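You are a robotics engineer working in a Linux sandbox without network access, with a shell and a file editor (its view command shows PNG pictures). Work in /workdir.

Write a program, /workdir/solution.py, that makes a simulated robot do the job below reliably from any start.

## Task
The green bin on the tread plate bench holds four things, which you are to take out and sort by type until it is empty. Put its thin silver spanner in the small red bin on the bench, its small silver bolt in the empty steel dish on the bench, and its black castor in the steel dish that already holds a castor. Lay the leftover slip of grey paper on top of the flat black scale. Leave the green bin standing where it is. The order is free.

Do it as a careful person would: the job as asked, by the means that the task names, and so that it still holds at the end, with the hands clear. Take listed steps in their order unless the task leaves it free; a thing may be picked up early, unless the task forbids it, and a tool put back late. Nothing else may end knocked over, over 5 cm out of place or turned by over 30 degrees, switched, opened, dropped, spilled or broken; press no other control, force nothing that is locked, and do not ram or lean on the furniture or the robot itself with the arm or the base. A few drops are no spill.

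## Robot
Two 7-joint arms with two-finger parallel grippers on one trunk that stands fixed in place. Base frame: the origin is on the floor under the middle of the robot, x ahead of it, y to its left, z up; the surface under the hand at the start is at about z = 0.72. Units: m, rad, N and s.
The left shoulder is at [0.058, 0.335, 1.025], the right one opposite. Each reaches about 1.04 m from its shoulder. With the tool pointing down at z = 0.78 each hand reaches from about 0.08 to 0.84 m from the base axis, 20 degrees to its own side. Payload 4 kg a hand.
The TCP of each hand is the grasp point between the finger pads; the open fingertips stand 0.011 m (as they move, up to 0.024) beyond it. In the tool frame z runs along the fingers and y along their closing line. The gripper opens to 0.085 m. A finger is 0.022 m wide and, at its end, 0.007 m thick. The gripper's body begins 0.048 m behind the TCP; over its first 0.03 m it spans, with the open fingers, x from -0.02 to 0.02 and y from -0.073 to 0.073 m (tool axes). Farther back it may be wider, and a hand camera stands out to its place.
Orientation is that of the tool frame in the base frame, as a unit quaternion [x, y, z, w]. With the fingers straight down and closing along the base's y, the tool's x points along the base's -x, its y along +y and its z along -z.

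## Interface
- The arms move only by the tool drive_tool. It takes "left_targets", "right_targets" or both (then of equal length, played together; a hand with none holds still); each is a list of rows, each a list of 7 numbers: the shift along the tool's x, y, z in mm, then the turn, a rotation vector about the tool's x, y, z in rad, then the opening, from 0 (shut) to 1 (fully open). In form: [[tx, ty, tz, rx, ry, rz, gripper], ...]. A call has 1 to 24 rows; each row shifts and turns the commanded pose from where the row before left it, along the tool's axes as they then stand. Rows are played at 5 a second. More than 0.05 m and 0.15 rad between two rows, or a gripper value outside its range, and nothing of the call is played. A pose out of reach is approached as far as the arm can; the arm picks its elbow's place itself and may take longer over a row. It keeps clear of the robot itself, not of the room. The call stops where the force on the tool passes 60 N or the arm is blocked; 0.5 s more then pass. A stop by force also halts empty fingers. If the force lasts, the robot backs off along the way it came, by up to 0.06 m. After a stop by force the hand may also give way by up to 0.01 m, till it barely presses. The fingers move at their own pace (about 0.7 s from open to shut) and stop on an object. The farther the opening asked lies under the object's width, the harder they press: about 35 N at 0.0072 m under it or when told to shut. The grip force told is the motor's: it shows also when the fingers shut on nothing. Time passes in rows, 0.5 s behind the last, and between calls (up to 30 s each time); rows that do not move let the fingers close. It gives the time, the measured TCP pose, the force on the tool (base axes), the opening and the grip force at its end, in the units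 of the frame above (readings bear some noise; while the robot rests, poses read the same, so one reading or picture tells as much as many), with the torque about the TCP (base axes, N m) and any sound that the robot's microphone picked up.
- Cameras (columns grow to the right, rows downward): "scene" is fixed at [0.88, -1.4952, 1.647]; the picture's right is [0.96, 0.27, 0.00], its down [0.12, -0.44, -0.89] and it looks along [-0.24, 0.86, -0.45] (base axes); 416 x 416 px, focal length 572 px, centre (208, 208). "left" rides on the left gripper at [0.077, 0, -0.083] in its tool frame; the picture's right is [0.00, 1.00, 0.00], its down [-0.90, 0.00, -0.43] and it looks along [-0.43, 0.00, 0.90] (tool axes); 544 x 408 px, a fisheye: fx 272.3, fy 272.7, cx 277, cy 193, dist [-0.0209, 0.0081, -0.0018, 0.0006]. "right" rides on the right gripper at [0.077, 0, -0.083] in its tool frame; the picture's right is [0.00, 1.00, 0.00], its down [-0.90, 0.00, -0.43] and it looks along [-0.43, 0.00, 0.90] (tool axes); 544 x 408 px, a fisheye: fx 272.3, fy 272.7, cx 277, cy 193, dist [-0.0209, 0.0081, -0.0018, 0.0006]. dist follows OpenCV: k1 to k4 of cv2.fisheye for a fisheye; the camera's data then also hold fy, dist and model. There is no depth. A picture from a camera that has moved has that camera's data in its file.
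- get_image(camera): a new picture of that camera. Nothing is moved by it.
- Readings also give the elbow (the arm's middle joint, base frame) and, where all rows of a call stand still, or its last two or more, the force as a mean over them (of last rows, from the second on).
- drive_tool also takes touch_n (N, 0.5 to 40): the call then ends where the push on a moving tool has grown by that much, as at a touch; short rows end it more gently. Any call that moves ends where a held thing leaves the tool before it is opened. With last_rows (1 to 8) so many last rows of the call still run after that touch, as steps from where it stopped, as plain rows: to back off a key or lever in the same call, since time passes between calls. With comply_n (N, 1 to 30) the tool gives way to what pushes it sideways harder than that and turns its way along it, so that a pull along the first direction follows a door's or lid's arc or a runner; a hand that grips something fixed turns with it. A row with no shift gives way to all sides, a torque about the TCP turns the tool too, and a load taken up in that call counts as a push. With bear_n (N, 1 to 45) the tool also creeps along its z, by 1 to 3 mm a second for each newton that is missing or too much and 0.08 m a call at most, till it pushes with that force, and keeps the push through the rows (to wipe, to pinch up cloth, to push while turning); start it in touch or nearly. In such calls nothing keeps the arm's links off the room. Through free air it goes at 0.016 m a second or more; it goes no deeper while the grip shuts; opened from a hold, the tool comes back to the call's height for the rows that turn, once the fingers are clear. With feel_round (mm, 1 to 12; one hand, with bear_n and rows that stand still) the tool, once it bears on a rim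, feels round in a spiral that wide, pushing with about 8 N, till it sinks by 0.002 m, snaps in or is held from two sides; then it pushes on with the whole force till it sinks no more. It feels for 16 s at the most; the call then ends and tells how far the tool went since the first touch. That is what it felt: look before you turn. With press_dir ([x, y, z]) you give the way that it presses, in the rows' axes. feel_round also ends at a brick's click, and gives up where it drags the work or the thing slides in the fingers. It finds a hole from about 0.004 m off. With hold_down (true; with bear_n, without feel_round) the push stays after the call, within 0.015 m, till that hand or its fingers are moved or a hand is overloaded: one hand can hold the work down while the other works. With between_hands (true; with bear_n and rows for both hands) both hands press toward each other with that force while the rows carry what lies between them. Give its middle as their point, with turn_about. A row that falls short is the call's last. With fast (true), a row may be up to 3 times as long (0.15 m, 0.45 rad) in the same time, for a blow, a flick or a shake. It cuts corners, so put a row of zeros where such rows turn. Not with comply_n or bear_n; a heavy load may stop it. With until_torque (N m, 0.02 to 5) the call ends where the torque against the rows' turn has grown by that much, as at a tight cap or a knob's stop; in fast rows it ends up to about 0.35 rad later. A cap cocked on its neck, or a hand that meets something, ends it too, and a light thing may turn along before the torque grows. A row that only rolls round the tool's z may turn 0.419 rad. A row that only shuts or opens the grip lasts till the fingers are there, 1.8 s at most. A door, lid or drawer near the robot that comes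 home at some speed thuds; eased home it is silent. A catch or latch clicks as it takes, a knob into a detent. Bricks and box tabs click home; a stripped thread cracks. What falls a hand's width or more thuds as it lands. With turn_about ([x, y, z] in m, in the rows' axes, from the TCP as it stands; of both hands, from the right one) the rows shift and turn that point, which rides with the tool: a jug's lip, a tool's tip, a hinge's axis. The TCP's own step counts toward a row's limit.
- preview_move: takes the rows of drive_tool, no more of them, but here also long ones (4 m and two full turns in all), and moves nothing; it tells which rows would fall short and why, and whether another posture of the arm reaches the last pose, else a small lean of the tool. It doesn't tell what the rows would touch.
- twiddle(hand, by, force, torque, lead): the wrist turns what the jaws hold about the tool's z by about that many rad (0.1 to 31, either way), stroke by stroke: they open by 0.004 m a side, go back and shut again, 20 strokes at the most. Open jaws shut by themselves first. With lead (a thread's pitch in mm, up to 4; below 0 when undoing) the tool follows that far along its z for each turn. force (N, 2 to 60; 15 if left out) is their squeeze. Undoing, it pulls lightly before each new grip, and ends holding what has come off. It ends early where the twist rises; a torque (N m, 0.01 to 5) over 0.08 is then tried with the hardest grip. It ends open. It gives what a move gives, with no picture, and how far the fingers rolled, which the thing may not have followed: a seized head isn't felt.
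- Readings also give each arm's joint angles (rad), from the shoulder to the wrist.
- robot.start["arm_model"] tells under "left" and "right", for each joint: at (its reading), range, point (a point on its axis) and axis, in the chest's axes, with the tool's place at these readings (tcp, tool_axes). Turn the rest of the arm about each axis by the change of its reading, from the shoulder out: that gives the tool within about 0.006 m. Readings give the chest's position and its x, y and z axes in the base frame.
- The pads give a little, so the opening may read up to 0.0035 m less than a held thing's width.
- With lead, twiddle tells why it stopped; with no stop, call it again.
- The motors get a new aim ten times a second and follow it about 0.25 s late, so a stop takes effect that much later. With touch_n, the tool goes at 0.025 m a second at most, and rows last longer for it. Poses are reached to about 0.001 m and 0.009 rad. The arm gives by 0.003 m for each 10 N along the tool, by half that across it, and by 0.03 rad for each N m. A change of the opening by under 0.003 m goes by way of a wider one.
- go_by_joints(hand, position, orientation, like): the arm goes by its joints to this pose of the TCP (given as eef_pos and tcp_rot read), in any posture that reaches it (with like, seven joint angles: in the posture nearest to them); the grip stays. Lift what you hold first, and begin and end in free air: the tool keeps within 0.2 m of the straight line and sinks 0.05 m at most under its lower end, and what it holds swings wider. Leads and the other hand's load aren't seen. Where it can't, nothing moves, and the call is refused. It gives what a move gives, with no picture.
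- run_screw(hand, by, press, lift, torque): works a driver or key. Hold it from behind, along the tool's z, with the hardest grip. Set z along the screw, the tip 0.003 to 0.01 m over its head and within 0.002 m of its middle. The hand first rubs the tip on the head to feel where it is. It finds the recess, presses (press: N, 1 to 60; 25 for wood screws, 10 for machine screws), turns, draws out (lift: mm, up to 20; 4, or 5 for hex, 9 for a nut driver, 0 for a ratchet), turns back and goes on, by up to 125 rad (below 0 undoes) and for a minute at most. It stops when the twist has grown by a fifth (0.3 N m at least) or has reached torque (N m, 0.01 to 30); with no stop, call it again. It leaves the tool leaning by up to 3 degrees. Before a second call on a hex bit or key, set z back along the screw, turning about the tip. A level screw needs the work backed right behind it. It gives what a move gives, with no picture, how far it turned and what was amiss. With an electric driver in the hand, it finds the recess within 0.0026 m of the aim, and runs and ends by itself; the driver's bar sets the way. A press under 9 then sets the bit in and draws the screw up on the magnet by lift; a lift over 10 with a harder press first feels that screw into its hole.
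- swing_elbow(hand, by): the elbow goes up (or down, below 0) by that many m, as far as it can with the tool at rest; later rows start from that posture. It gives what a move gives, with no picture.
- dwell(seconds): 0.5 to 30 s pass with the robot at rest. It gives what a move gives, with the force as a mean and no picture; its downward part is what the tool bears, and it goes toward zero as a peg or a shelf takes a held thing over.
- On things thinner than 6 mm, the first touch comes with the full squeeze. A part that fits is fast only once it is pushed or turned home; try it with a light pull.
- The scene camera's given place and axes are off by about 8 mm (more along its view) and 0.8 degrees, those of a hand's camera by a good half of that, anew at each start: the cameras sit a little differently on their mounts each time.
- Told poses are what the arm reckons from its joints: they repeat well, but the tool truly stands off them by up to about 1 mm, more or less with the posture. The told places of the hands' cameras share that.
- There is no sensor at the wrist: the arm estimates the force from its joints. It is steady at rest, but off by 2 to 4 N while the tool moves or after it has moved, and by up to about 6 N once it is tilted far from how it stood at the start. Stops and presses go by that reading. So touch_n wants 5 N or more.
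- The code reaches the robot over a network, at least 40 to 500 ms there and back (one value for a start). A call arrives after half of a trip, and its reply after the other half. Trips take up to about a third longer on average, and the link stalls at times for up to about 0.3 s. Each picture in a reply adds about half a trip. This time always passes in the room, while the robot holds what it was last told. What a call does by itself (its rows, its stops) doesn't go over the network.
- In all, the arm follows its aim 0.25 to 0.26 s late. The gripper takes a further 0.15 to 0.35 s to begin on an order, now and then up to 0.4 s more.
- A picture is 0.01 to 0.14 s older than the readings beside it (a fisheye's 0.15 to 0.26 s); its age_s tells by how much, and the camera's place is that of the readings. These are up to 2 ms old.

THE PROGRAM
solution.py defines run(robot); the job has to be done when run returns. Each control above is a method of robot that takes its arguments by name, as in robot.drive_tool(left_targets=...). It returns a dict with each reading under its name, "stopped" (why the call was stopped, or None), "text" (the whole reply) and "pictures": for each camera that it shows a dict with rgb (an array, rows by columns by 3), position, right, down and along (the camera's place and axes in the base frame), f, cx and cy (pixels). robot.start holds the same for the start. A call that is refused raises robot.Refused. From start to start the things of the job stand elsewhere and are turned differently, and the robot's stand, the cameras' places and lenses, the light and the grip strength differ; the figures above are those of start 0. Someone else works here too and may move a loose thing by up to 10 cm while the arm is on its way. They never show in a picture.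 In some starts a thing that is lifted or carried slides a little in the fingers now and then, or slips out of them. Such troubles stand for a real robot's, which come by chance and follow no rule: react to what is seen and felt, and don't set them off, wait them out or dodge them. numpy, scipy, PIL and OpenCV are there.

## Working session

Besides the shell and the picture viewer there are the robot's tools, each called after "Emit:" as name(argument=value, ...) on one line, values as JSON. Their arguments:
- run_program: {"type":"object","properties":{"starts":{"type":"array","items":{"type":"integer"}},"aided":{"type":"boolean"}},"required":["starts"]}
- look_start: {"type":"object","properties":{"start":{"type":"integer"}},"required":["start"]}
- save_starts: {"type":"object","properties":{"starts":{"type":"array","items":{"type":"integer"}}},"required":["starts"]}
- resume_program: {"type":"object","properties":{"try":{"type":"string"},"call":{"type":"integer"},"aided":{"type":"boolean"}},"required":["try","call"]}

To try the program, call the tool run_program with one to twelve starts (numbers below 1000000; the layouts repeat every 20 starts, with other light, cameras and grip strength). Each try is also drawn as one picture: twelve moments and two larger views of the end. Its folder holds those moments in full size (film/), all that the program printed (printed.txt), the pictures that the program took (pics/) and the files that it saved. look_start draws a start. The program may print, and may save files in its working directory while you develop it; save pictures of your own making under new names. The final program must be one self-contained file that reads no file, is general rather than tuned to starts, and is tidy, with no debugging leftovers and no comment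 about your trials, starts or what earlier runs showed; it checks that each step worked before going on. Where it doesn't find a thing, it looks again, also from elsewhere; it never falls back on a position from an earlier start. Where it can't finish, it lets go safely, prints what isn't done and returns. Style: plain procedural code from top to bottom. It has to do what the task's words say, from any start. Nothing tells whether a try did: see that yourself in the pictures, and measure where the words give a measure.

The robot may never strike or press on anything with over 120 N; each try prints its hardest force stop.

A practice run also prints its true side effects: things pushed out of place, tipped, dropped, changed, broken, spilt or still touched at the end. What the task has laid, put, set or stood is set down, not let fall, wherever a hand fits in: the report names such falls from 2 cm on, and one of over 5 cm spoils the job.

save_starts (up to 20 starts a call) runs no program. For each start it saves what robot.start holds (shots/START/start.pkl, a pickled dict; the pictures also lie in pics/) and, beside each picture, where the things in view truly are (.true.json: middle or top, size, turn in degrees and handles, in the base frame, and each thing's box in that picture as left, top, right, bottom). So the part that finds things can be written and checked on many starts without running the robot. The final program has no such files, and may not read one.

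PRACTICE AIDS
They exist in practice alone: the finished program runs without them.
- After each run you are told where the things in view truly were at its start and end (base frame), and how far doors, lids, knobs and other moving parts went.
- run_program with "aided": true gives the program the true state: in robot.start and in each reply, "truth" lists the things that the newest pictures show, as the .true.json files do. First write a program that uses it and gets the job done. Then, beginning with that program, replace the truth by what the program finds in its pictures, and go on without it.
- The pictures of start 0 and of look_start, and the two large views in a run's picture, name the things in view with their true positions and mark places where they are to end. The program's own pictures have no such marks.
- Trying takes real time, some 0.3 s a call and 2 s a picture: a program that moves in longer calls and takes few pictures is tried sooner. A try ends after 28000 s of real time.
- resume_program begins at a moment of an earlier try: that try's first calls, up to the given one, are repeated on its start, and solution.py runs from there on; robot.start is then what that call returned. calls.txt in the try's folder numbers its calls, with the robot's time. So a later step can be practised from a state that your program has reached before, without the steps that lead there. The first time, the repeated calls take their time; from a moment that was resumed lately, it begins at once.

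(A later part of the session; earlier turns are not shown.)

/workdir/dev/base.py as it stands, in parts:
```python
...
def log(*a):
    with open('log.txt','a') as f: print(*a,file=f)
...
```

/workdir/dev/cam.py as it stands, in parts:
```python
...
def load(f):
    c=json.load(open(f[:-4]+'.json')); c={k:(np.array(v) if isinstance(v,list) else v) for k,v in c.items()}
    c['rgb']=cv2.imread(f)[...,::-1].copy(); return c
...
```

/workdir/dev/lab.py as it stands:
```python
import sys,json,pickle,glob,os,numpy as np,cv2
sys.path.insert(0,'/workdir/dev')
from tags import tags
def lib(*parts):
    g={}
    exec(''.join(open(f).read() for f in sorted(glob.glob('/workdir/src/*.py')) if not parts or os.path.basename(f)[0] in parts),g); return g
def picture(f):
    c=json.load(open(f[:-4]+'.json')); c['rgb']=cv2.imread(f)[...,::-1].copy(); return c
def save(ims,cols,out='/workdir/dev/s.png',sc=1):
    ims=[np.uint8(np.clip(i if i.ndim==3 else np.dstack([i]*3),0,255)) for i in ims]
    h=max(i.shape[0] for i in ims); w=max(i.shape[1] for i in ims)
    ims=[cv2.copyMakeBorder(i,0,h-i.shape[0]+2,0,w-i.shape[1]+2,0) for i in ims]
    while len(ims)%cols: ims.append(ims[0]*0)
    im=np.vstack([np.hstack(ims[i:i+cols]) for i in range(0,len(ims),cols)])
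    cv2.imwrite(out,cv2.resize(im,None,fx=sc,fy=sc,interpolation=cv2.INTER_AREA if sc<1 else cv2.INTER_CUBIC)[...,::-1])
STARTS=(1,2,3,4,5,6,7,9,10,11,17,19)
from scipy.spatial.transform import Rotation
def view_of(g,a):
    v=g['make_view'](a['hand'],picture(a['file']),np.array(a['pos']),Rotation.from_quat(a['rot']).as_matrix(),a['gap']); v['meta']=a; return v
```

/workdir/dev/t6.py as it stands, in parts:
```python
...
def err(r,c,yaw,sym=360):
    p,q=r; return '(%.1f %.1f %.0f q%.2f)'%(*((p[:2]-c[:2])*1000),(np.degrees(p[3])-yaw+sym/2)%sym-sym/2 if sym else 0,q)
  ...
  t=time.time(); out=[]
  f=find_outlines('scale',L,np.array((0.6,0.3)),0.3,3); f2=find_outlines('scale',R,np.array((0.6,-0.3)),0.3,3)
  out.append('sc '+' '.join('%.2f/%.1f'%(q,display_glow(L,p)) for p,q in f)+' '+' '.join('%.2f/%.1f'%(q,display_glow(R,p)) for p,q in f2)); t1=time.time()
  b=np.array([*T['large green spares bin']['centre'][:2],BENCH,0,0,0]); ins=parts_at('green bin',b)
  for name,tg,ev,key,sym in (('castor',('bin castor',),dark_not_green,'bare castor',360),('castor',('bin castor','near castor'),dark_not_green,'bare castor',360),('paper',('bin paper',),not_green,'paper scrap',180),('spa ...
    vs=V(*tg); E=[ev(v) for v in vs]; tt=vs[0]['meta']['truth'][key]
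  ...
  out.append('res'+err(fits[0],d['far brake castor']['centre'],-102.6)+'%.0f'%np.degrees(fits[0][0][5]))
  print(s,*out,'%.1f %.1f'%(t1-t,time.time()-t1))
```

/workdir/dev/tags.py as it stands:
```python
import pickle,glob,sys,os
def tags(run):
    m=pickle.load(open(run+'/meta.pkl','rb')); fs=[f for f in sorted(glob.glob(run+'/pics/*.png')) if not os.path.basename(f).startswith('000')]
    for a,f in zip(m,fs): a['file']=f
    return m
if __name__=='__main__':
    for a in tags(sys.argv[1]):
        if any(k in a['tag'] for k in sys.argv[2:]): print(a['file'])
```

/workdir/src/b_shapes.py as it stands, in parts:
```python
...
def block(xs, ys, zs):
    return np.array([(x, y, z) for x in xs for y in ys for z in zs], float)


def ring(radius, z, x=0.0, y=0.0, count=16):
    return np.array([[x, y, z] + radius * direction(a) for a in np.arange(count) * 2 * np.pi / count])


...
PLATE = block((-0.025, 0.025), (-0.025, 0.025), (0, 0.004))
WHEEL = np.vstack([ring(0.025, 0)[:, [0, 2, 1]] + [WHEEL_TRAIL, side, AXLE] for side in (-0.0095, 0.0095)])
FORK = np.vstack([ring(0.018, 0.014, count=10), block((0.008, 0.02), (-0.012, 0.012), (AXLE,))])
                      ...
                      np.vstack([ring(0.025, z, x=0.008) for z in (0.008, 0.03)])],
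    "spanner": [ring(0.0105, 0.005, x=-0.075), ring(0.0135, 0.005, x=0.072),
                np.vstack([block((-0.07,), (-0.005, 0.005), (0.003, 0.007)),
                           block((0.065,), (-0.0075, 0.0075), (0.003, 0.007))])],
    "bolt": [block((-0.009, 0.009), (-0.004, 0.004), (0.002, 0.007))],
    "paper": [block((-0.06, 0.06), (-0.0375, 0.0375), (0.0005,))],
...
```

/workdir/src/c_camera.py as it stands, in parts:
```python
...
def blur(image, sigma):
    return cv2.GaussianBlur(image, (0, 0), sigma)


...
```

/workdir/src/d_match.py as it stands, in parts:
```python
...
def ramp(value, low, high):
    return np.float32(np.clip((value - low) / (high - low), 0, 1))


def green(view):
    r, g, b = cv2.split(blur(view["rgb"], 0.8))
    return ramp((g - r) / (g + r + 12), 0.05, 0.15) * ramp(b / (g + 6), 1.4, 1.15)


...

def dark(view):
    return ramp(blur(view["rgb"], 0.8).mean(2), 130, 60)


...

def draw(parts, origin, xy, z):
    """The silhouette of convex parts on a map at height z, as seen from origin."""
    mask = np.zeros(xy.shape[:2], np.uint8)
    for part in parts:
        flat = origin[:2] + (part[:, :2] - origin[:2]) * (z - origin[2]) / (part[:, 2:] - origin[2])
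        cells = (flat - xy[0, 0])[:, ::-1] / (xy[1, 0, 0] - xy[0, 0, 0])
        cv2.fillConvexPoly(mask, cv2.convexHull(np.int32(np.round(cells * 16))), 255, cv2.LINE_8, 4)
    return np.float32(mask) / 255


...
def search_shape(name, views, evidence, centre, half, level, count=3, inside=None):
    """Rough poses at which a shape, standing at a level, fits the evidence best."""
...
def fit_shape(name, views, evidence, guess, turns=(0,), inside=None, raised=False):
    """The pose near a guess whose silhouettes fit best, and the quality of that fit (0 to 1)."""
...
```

View /workdir/dev/s.png

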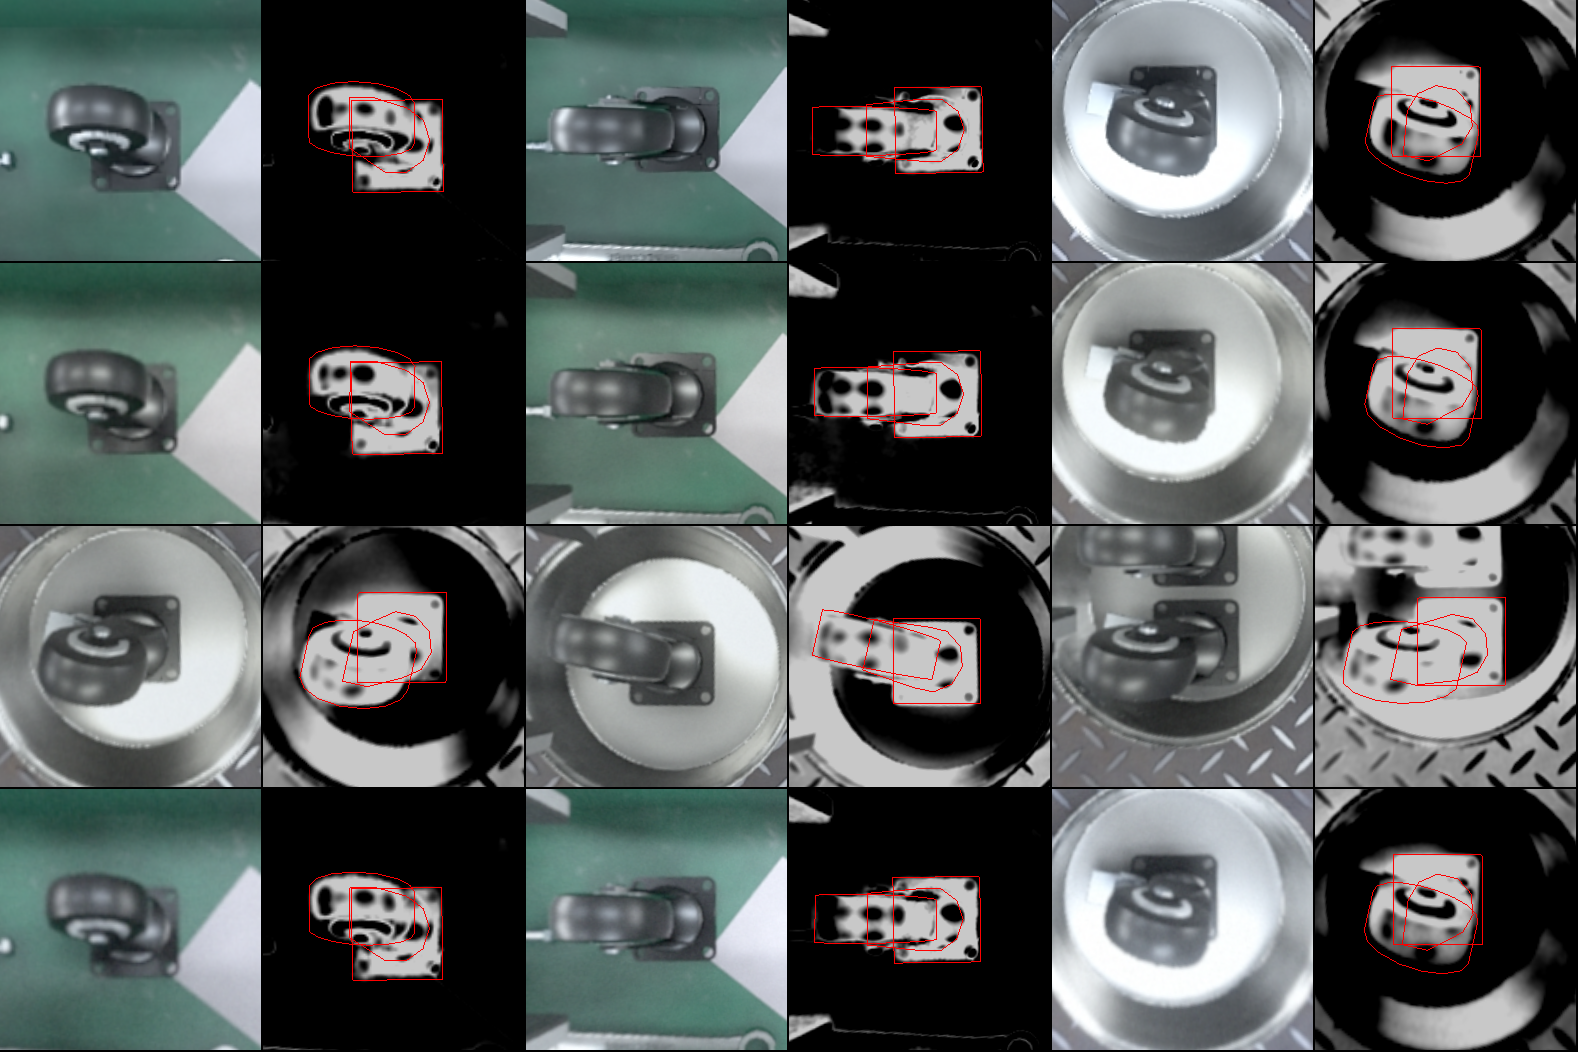

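```bash
cd /workdir; python3 - <<'E'
s=open('src/b_shapes.py').read()
s=s.replace('''WHEEL = np.vstack([ring(0.025, 0)[:, [0, 2, 1]] + [WHEEL_TRAIL, side, AXLE] for side in (-0.0095, 0.0095)])''',
'''WHEEL = np.vstack([ring(radius, 0)[:, [0, 2, 1]] + [WHEEL_TRAIL, side, AXLE]
                   for radius, side in ((0.0215, -0.0095), (0.0248, -0.004), (0.0248, 0.004), (0.0215, 0.0095))])''')
s=s.replace("ring(0.0135, 0.005, x=0.072)","ring(0.0135, 0.005, x=0.069)")
s=s.replace("block((-0.009, 0.009), (-0.004, 0.004), (0.002, 0.007))","block((-0.008, 0.008), (-0.003, 0.003), (0.003, 0.006))")
open('src/b_shapes.py','w').write(s)
s=open('src/d_match.py').read()
a=s.index('def dark(view)'); b=s.index('def draw(')
s=s[:a]+'''def disc(size):
    return cv2.getStructuringElement(cv2.MORPH_ELLIPSE, (size, size))


def matt_grey(view):
    """The picture's grey without its small highlights."""
    return cv2.morphologyEx(blur(view["rgb"], 0.8).mean(2), cv2.MORPH_OPEN, disc(13))


def dark(view):
    return ramp(np.log(matt_grey(view) + 10), np.log(190), np.log(60))


def not_green(view):
    r, g, _ = cv2.split(blur(view["rgb"], 0.8))
    return ramp((g - r) / (g + r + 12), 0.16, 0.07)


def dark_not_green(view):
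    grey = matt_grey(view)
    floor = np.percentile(grey[green(view) > 0.5], 85) if np.any(green(view) > 0.5) else 90
    return cv2.morphologyEx(not_green(view), cv2.MORPH_CLOSE, disc(7)) * ramp(grey / floor, 1.4, 1.0)


def small_blobs(image):
    """An evidence image without its large blobs."""
    _, labels, stats, _ = cv2.connectedComponentsWithStats(np.uint8(image > 0.5))
    large = np.hypot(stats[:, cv2.CC_STAT_WIDTH], stats[:, cv2.CC_STAT_HEIGHT]) > 75
    large[0] = False
    return image * (cv2.dilate(np.uint8(large[labels]), disc(9)) == 0)


'''+s[b:]
open('src/d_match.py','w').write(s)
s=open('dev/t6.py').read()
s=s.replace("('bin bolt',),not_green","('bin bolt',),lambda v:small_blobs(not_green(v))")
s=s.replace("  f=find_outlines","  t1=t #").replace("  out.append('sc","  #")
s=s.replace("  print(s,","""  vs=V('dishL a','dishL b','near resident'); E=[dark(v) for v in vs]
  fits=[fit_shape('castor',vs,E,p,np.arange(8)*np.pi/4) for p in search_shape('castor',vs,E,d['dishL']['centre'],0.06,BENCH+DISH_FLOOR,1)]
  out.append('res'+err(fits[0],d['far brake castor']['centre'],-102.6)+'%.0f'%np.degrees(fits[0][0][5]))
  print(s,""")
open('dev/t6.py','w').write(s)
E
cd dev; python3 t6.py
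```

```text
1 ca(1.9 0.4 -8 q0.57)0.57 ca(0.4 -0.2 -4 q0.55)0.55 pa(-0.0 0.0 0 q0.88)0.43 sp(-1.1 3.7 -1 q0.76)0.75 bo(-0.2 2.9 13 q0.63)0.63 res(-0.2 -1.0 -4 q0.45)106 res(-0.1 -0.6 -3 q0.43)16 0.0 3.0
2 ca(0.6 0.1 -2 q0.57)0.56 ca(0.4 -0.3 -1 q0.59)0.59 pa(-0.2 -0.8 -0 q0.80)0.38 sp(0.1 1.8 -1 q0.71)0.71 bo(0.5 0.3 9 q0.62)0.61 res(-0.2 -0.1 -2 q0.46)105 res(0.0 0.1 -2 q0.44)15 0.0 3.1
3 ca(-0.1 0.3 -5 q0.65)0.65 ca(-0.2 -0.3 -3 q0.63)0.63 pa(-0.2 0.2 -0 q0.76)0.75 sp(-2.7 2.1 -1 q0.72)0.72 bo(-1.1 -0.0 6 q0.64)0.63 res(-0.2 -1.3 -4 q0.46)16 res(0.2 -1.4 -4 q0.46)17 0.0 3.1
4 ca(0.9 1.0 -5 q0.63)0.63 ca(1.1 0.9 -5 q0.55)0.55 pa(-0.3 -0.6 0 q0.79)0.79 sp(-0.5 3.8 -1 q0.60)0.57 bo(-0.4 -0.4 5 q0.46)0.46 res(0.1 1.1 -2 q0.53)-76 res(0.4 0.8 -4 q0.51)17 0.0 3.0
5 ca(0.6 0.5 -6 q0.62)0.62 ca(0.2 -0.4 -2 q0.57)0.57 pa(-0.5 0.1 0 q0.85)0.85 sp(-0.3 2.6 -1 q0.73)0.72 bo(0.2 1.5 7 q0.62)0.61 res(-0.4 -0.6 -2 q0.43)15 res(0.2 -0.5 -3 q0.43)16 0.0 3.0
6 ca(1.0 0.3 -5 q0.58)0.58 ca(0.2 0.1 -2 q0.59)0.58 pa(-0.0 -0.1 0 q0.88)0.88 sp(-1.4 0.1 -1 q0.66)0.66 bo(-0.9 -0.6 12 q0.49)0.48 res(-0.1 -0.3 -4 q0.46)16 res(-0.1 -0.3 -3 q0.45)106 0.0 3.0
7 ca(-0.2 -0.9 -4 q0.62)0.62 ca(0.2 -1.3 -2 q0.62)0.61 pa(-1.2 -0.4 1 q0.81)0.81 sp(-0.9 2.7 -1 q0.66)0.66 bo(-0.2 0.6 10 q0.56)0.56 res(-0.1 -1.5 1 q0.39)102 res(0.6 -1.5 -0 q0.40)13 0.0 3.1
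9 ca(0.6 0.5 -6 q0.70)0.70 ca(0.3 -0.1 -3 q0.61)0.61 pa(0.2 -0.2 0 q0.85)0.39 sp(-1.2 0.6 -1 q0.76)0.76 bo(0.2 -0.1 6 q0.57)0.57 res(-0.1 -0.7 -3 q0.49)15 res(0.1 -0.8 -3 q0.47)16 0.0 3.1
10 ca(-0.2 -0.3 -3 q0.58)0.58 ca(-0.3 -1.5 -1 q0.57)0.57 pa(-0.5 0.1 0 q0.80)0.80 sp(-1.1 2.1 -1 q0.77)0.76 bo(-0.3 0.3 9 q0.70)0.70 res(-0.0 -1.1 -3 q0.41)16 res(0.4 -1.2 -3 q0.42)16 0.0 3.1
11 ca(-0.8 1.9 -4 q0.64)0.64 ca(-1.0 1.1 -1 q0.56)0.55 pa(-1.6 1.4 0 q0.82)0.82 sp(-1.4 1.4 -1 q0.77)0.77 bo(-0.3 1.5 8 q0.66)0.66 res(-1.2 0.2 -1 q0.51)-75 res(-0.8 0.3 -2 q0.46)14 0.0 3.1
17 ca(2.0 0.2 -6 q0.60)0.59 ca(0.8 -0.9 -1 q0.61)0.60 pa(0.4 -0.4 0 q0.87)0.40 sp(-1.0 1.2 -1 q0.72)0.71 bo(-0.0 -0.5 1 q0.61)0.60 res(0.6 -1.1 -5 q0.47)18 res(0.6 -1.1 -5 q0.46)19 0.0 3.0
19 ca(-0.1 -0.7 -1 q0.62)0.62 ca(0.8 -1.4 -2 q0.62)0.61 pa(0.5 -1.6 0 q0.82)0.81 sp(-1.2 2.4 -1 q0.71)0.70 bo(-0.7 0.2 11 q0.61)0.60 res(0.9 -2.0 -4 q0.45)-73 res(1.4 -2.3 -6 q0.45)19 0.0 3.1
```

```bash
cd /workdir
cd dev; python3 - <<'E'
from lab import *
for a in tags('/workdir/runs/007_start17'):
    if 'spanner' in a['tag'] or 'placed bolt' in a['tag']: t=a['truth']['spanner']; print(a['tag'],a['pos'],t['centre'],t['yaw'])
E
sed -n '122,131p' ../runs/007_start17/calls.txt | cut -c1-150; python3 - <<'E'
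import pickle
d=pickle.load(open('/workdir/shots/11/start.pkl','rb')); print([k for k in d]); print(d['left_joint angles']); print([(j['range']) for j in d['arm_model']['left']['joints']] if 'joints' in d['arm_model']['left'] else d['arm_model']['left'])
E
```

```text
placed bolt [0.47, -0.1712, 0.8903] [0.5, 0.025, 0.728] -90.0
bin spanner [0.4241, 0.0699, 0.9187] [0.5, 0.025, 0.728] -90.0
near spanner [0.4698, 0.0244, 0.8004] [0.5, 0.025, 0.728] -90.0
held spanner [0.4712, 0.0249, 0.9302] [0.475, 0.087, 0.904] -93.0
carry spanner [0.4596, -0.2341, 0.9299] [0.481, -0.006, 0.762] -107.0
fallen spanner [0.4493, -0.0032, 0.9093] [0.481, -0.006, 0.762] -107.0
near spanner [0.4535, 0.0016, 0.8003] [0.481, -0.006, 0.762] -107.0
held spanner [0.4522, 0.0023, 0.9307] [0.457, 0.011, 0.728] -107.0
carry spanner [0.4534, -0.4067, 0.929] [0.457, 0.011, 0.728] -107.0
fallen spanner [0.4281, 0.0114, 0.9105] [0.457, 0.011, 0.728] -107.0
near spanner [0.4379, 0.0173, 0.7998] [0.457, 0.011, 0.728] -107.0
held spanner [0.439, 0.0168, 0.9252] [0.442, 0.015, 0.728] -106.0
carry spanner [0.4538, -0.4066, 0.93] [0.442, 0.015, 0.728] -106.0
fallen spanner [0.4126, 0.0161, 0.9088] [0.442, 0.015, 0.728] -106.0
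122 257.1 s drive_tool
123 262.8 s drive_tool
124 263.0 s get_image
125 267.7 s drive_tool
126 271.1 s drive_tool
127 272.4 s drive_tool
128 274.9 s drive_tool
129 275.1 s get_image
130 278.5 s drive_tool
131 278.8 s get_image
['stopped', 'text', 'clock', 'left_eef_pos', 'left_tcp_rot', 'left_ft_force', 'left_ft_torque', 'left_finger_gap', 'left_gripper_force', 'left_joint angles', 'left_elbow', 'right_eef_pos', 'right_tcp_rot', 'right_ft_force', 'right_ft_torque', 'right_finger_gap', 'right_gripper_force', 'right_joint angles', 'right_elbow', 'chest position', 'chest axes', 'pictures', 'arm_model']
[2.407, -0.784, 1.454, 1.557, 0.784, 1.663, 2.232]
{'at': [2.40681, -0.78313, 1.45421, 1.55701, 0.78278, 1.66365, 2.23175], 'range': [[-3.05433, 3.05433], [-2.19911, 2.19911], [-3.05433, 3.05433], [0.03491, 2.53073], [-3.05433, 3.05433], [-2.04204, 2.04204], [-3.05433, 3.05433]], 'point': [[0.06, 0.33, -0.1284], [0.0636, 0.326, 0.0], [0.178, 0.4208, 0.1491], [0.2843, 0.5178, 0.3026], [0.408, 0.3516, 0.3262], [0.4727, 0.2683, 0.336], [0.4727, 0.2686, 0.1685]], 'axis': [[0.0, 0.0, -1.0], [0.6704, -0.742, 0.0], [0.5235, 0.473, 0.7087], [0.6002, 0.3856, -0.7008], [0.6119, -0.7856, 0.0918], [0.7888, 0.6146, 0.0021], [0.0011, 0.0021, -1.0]], 'slides': [False, False, False, False, False, False, False], 'tcp': [0.4729, 0.2689, 0.0265], 'tool_axes': [[-1.0, -0.001, -0.0011], [-0.001, 1.0, 0.0021], [0.0011, 0.0021, -1.0]]}
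```

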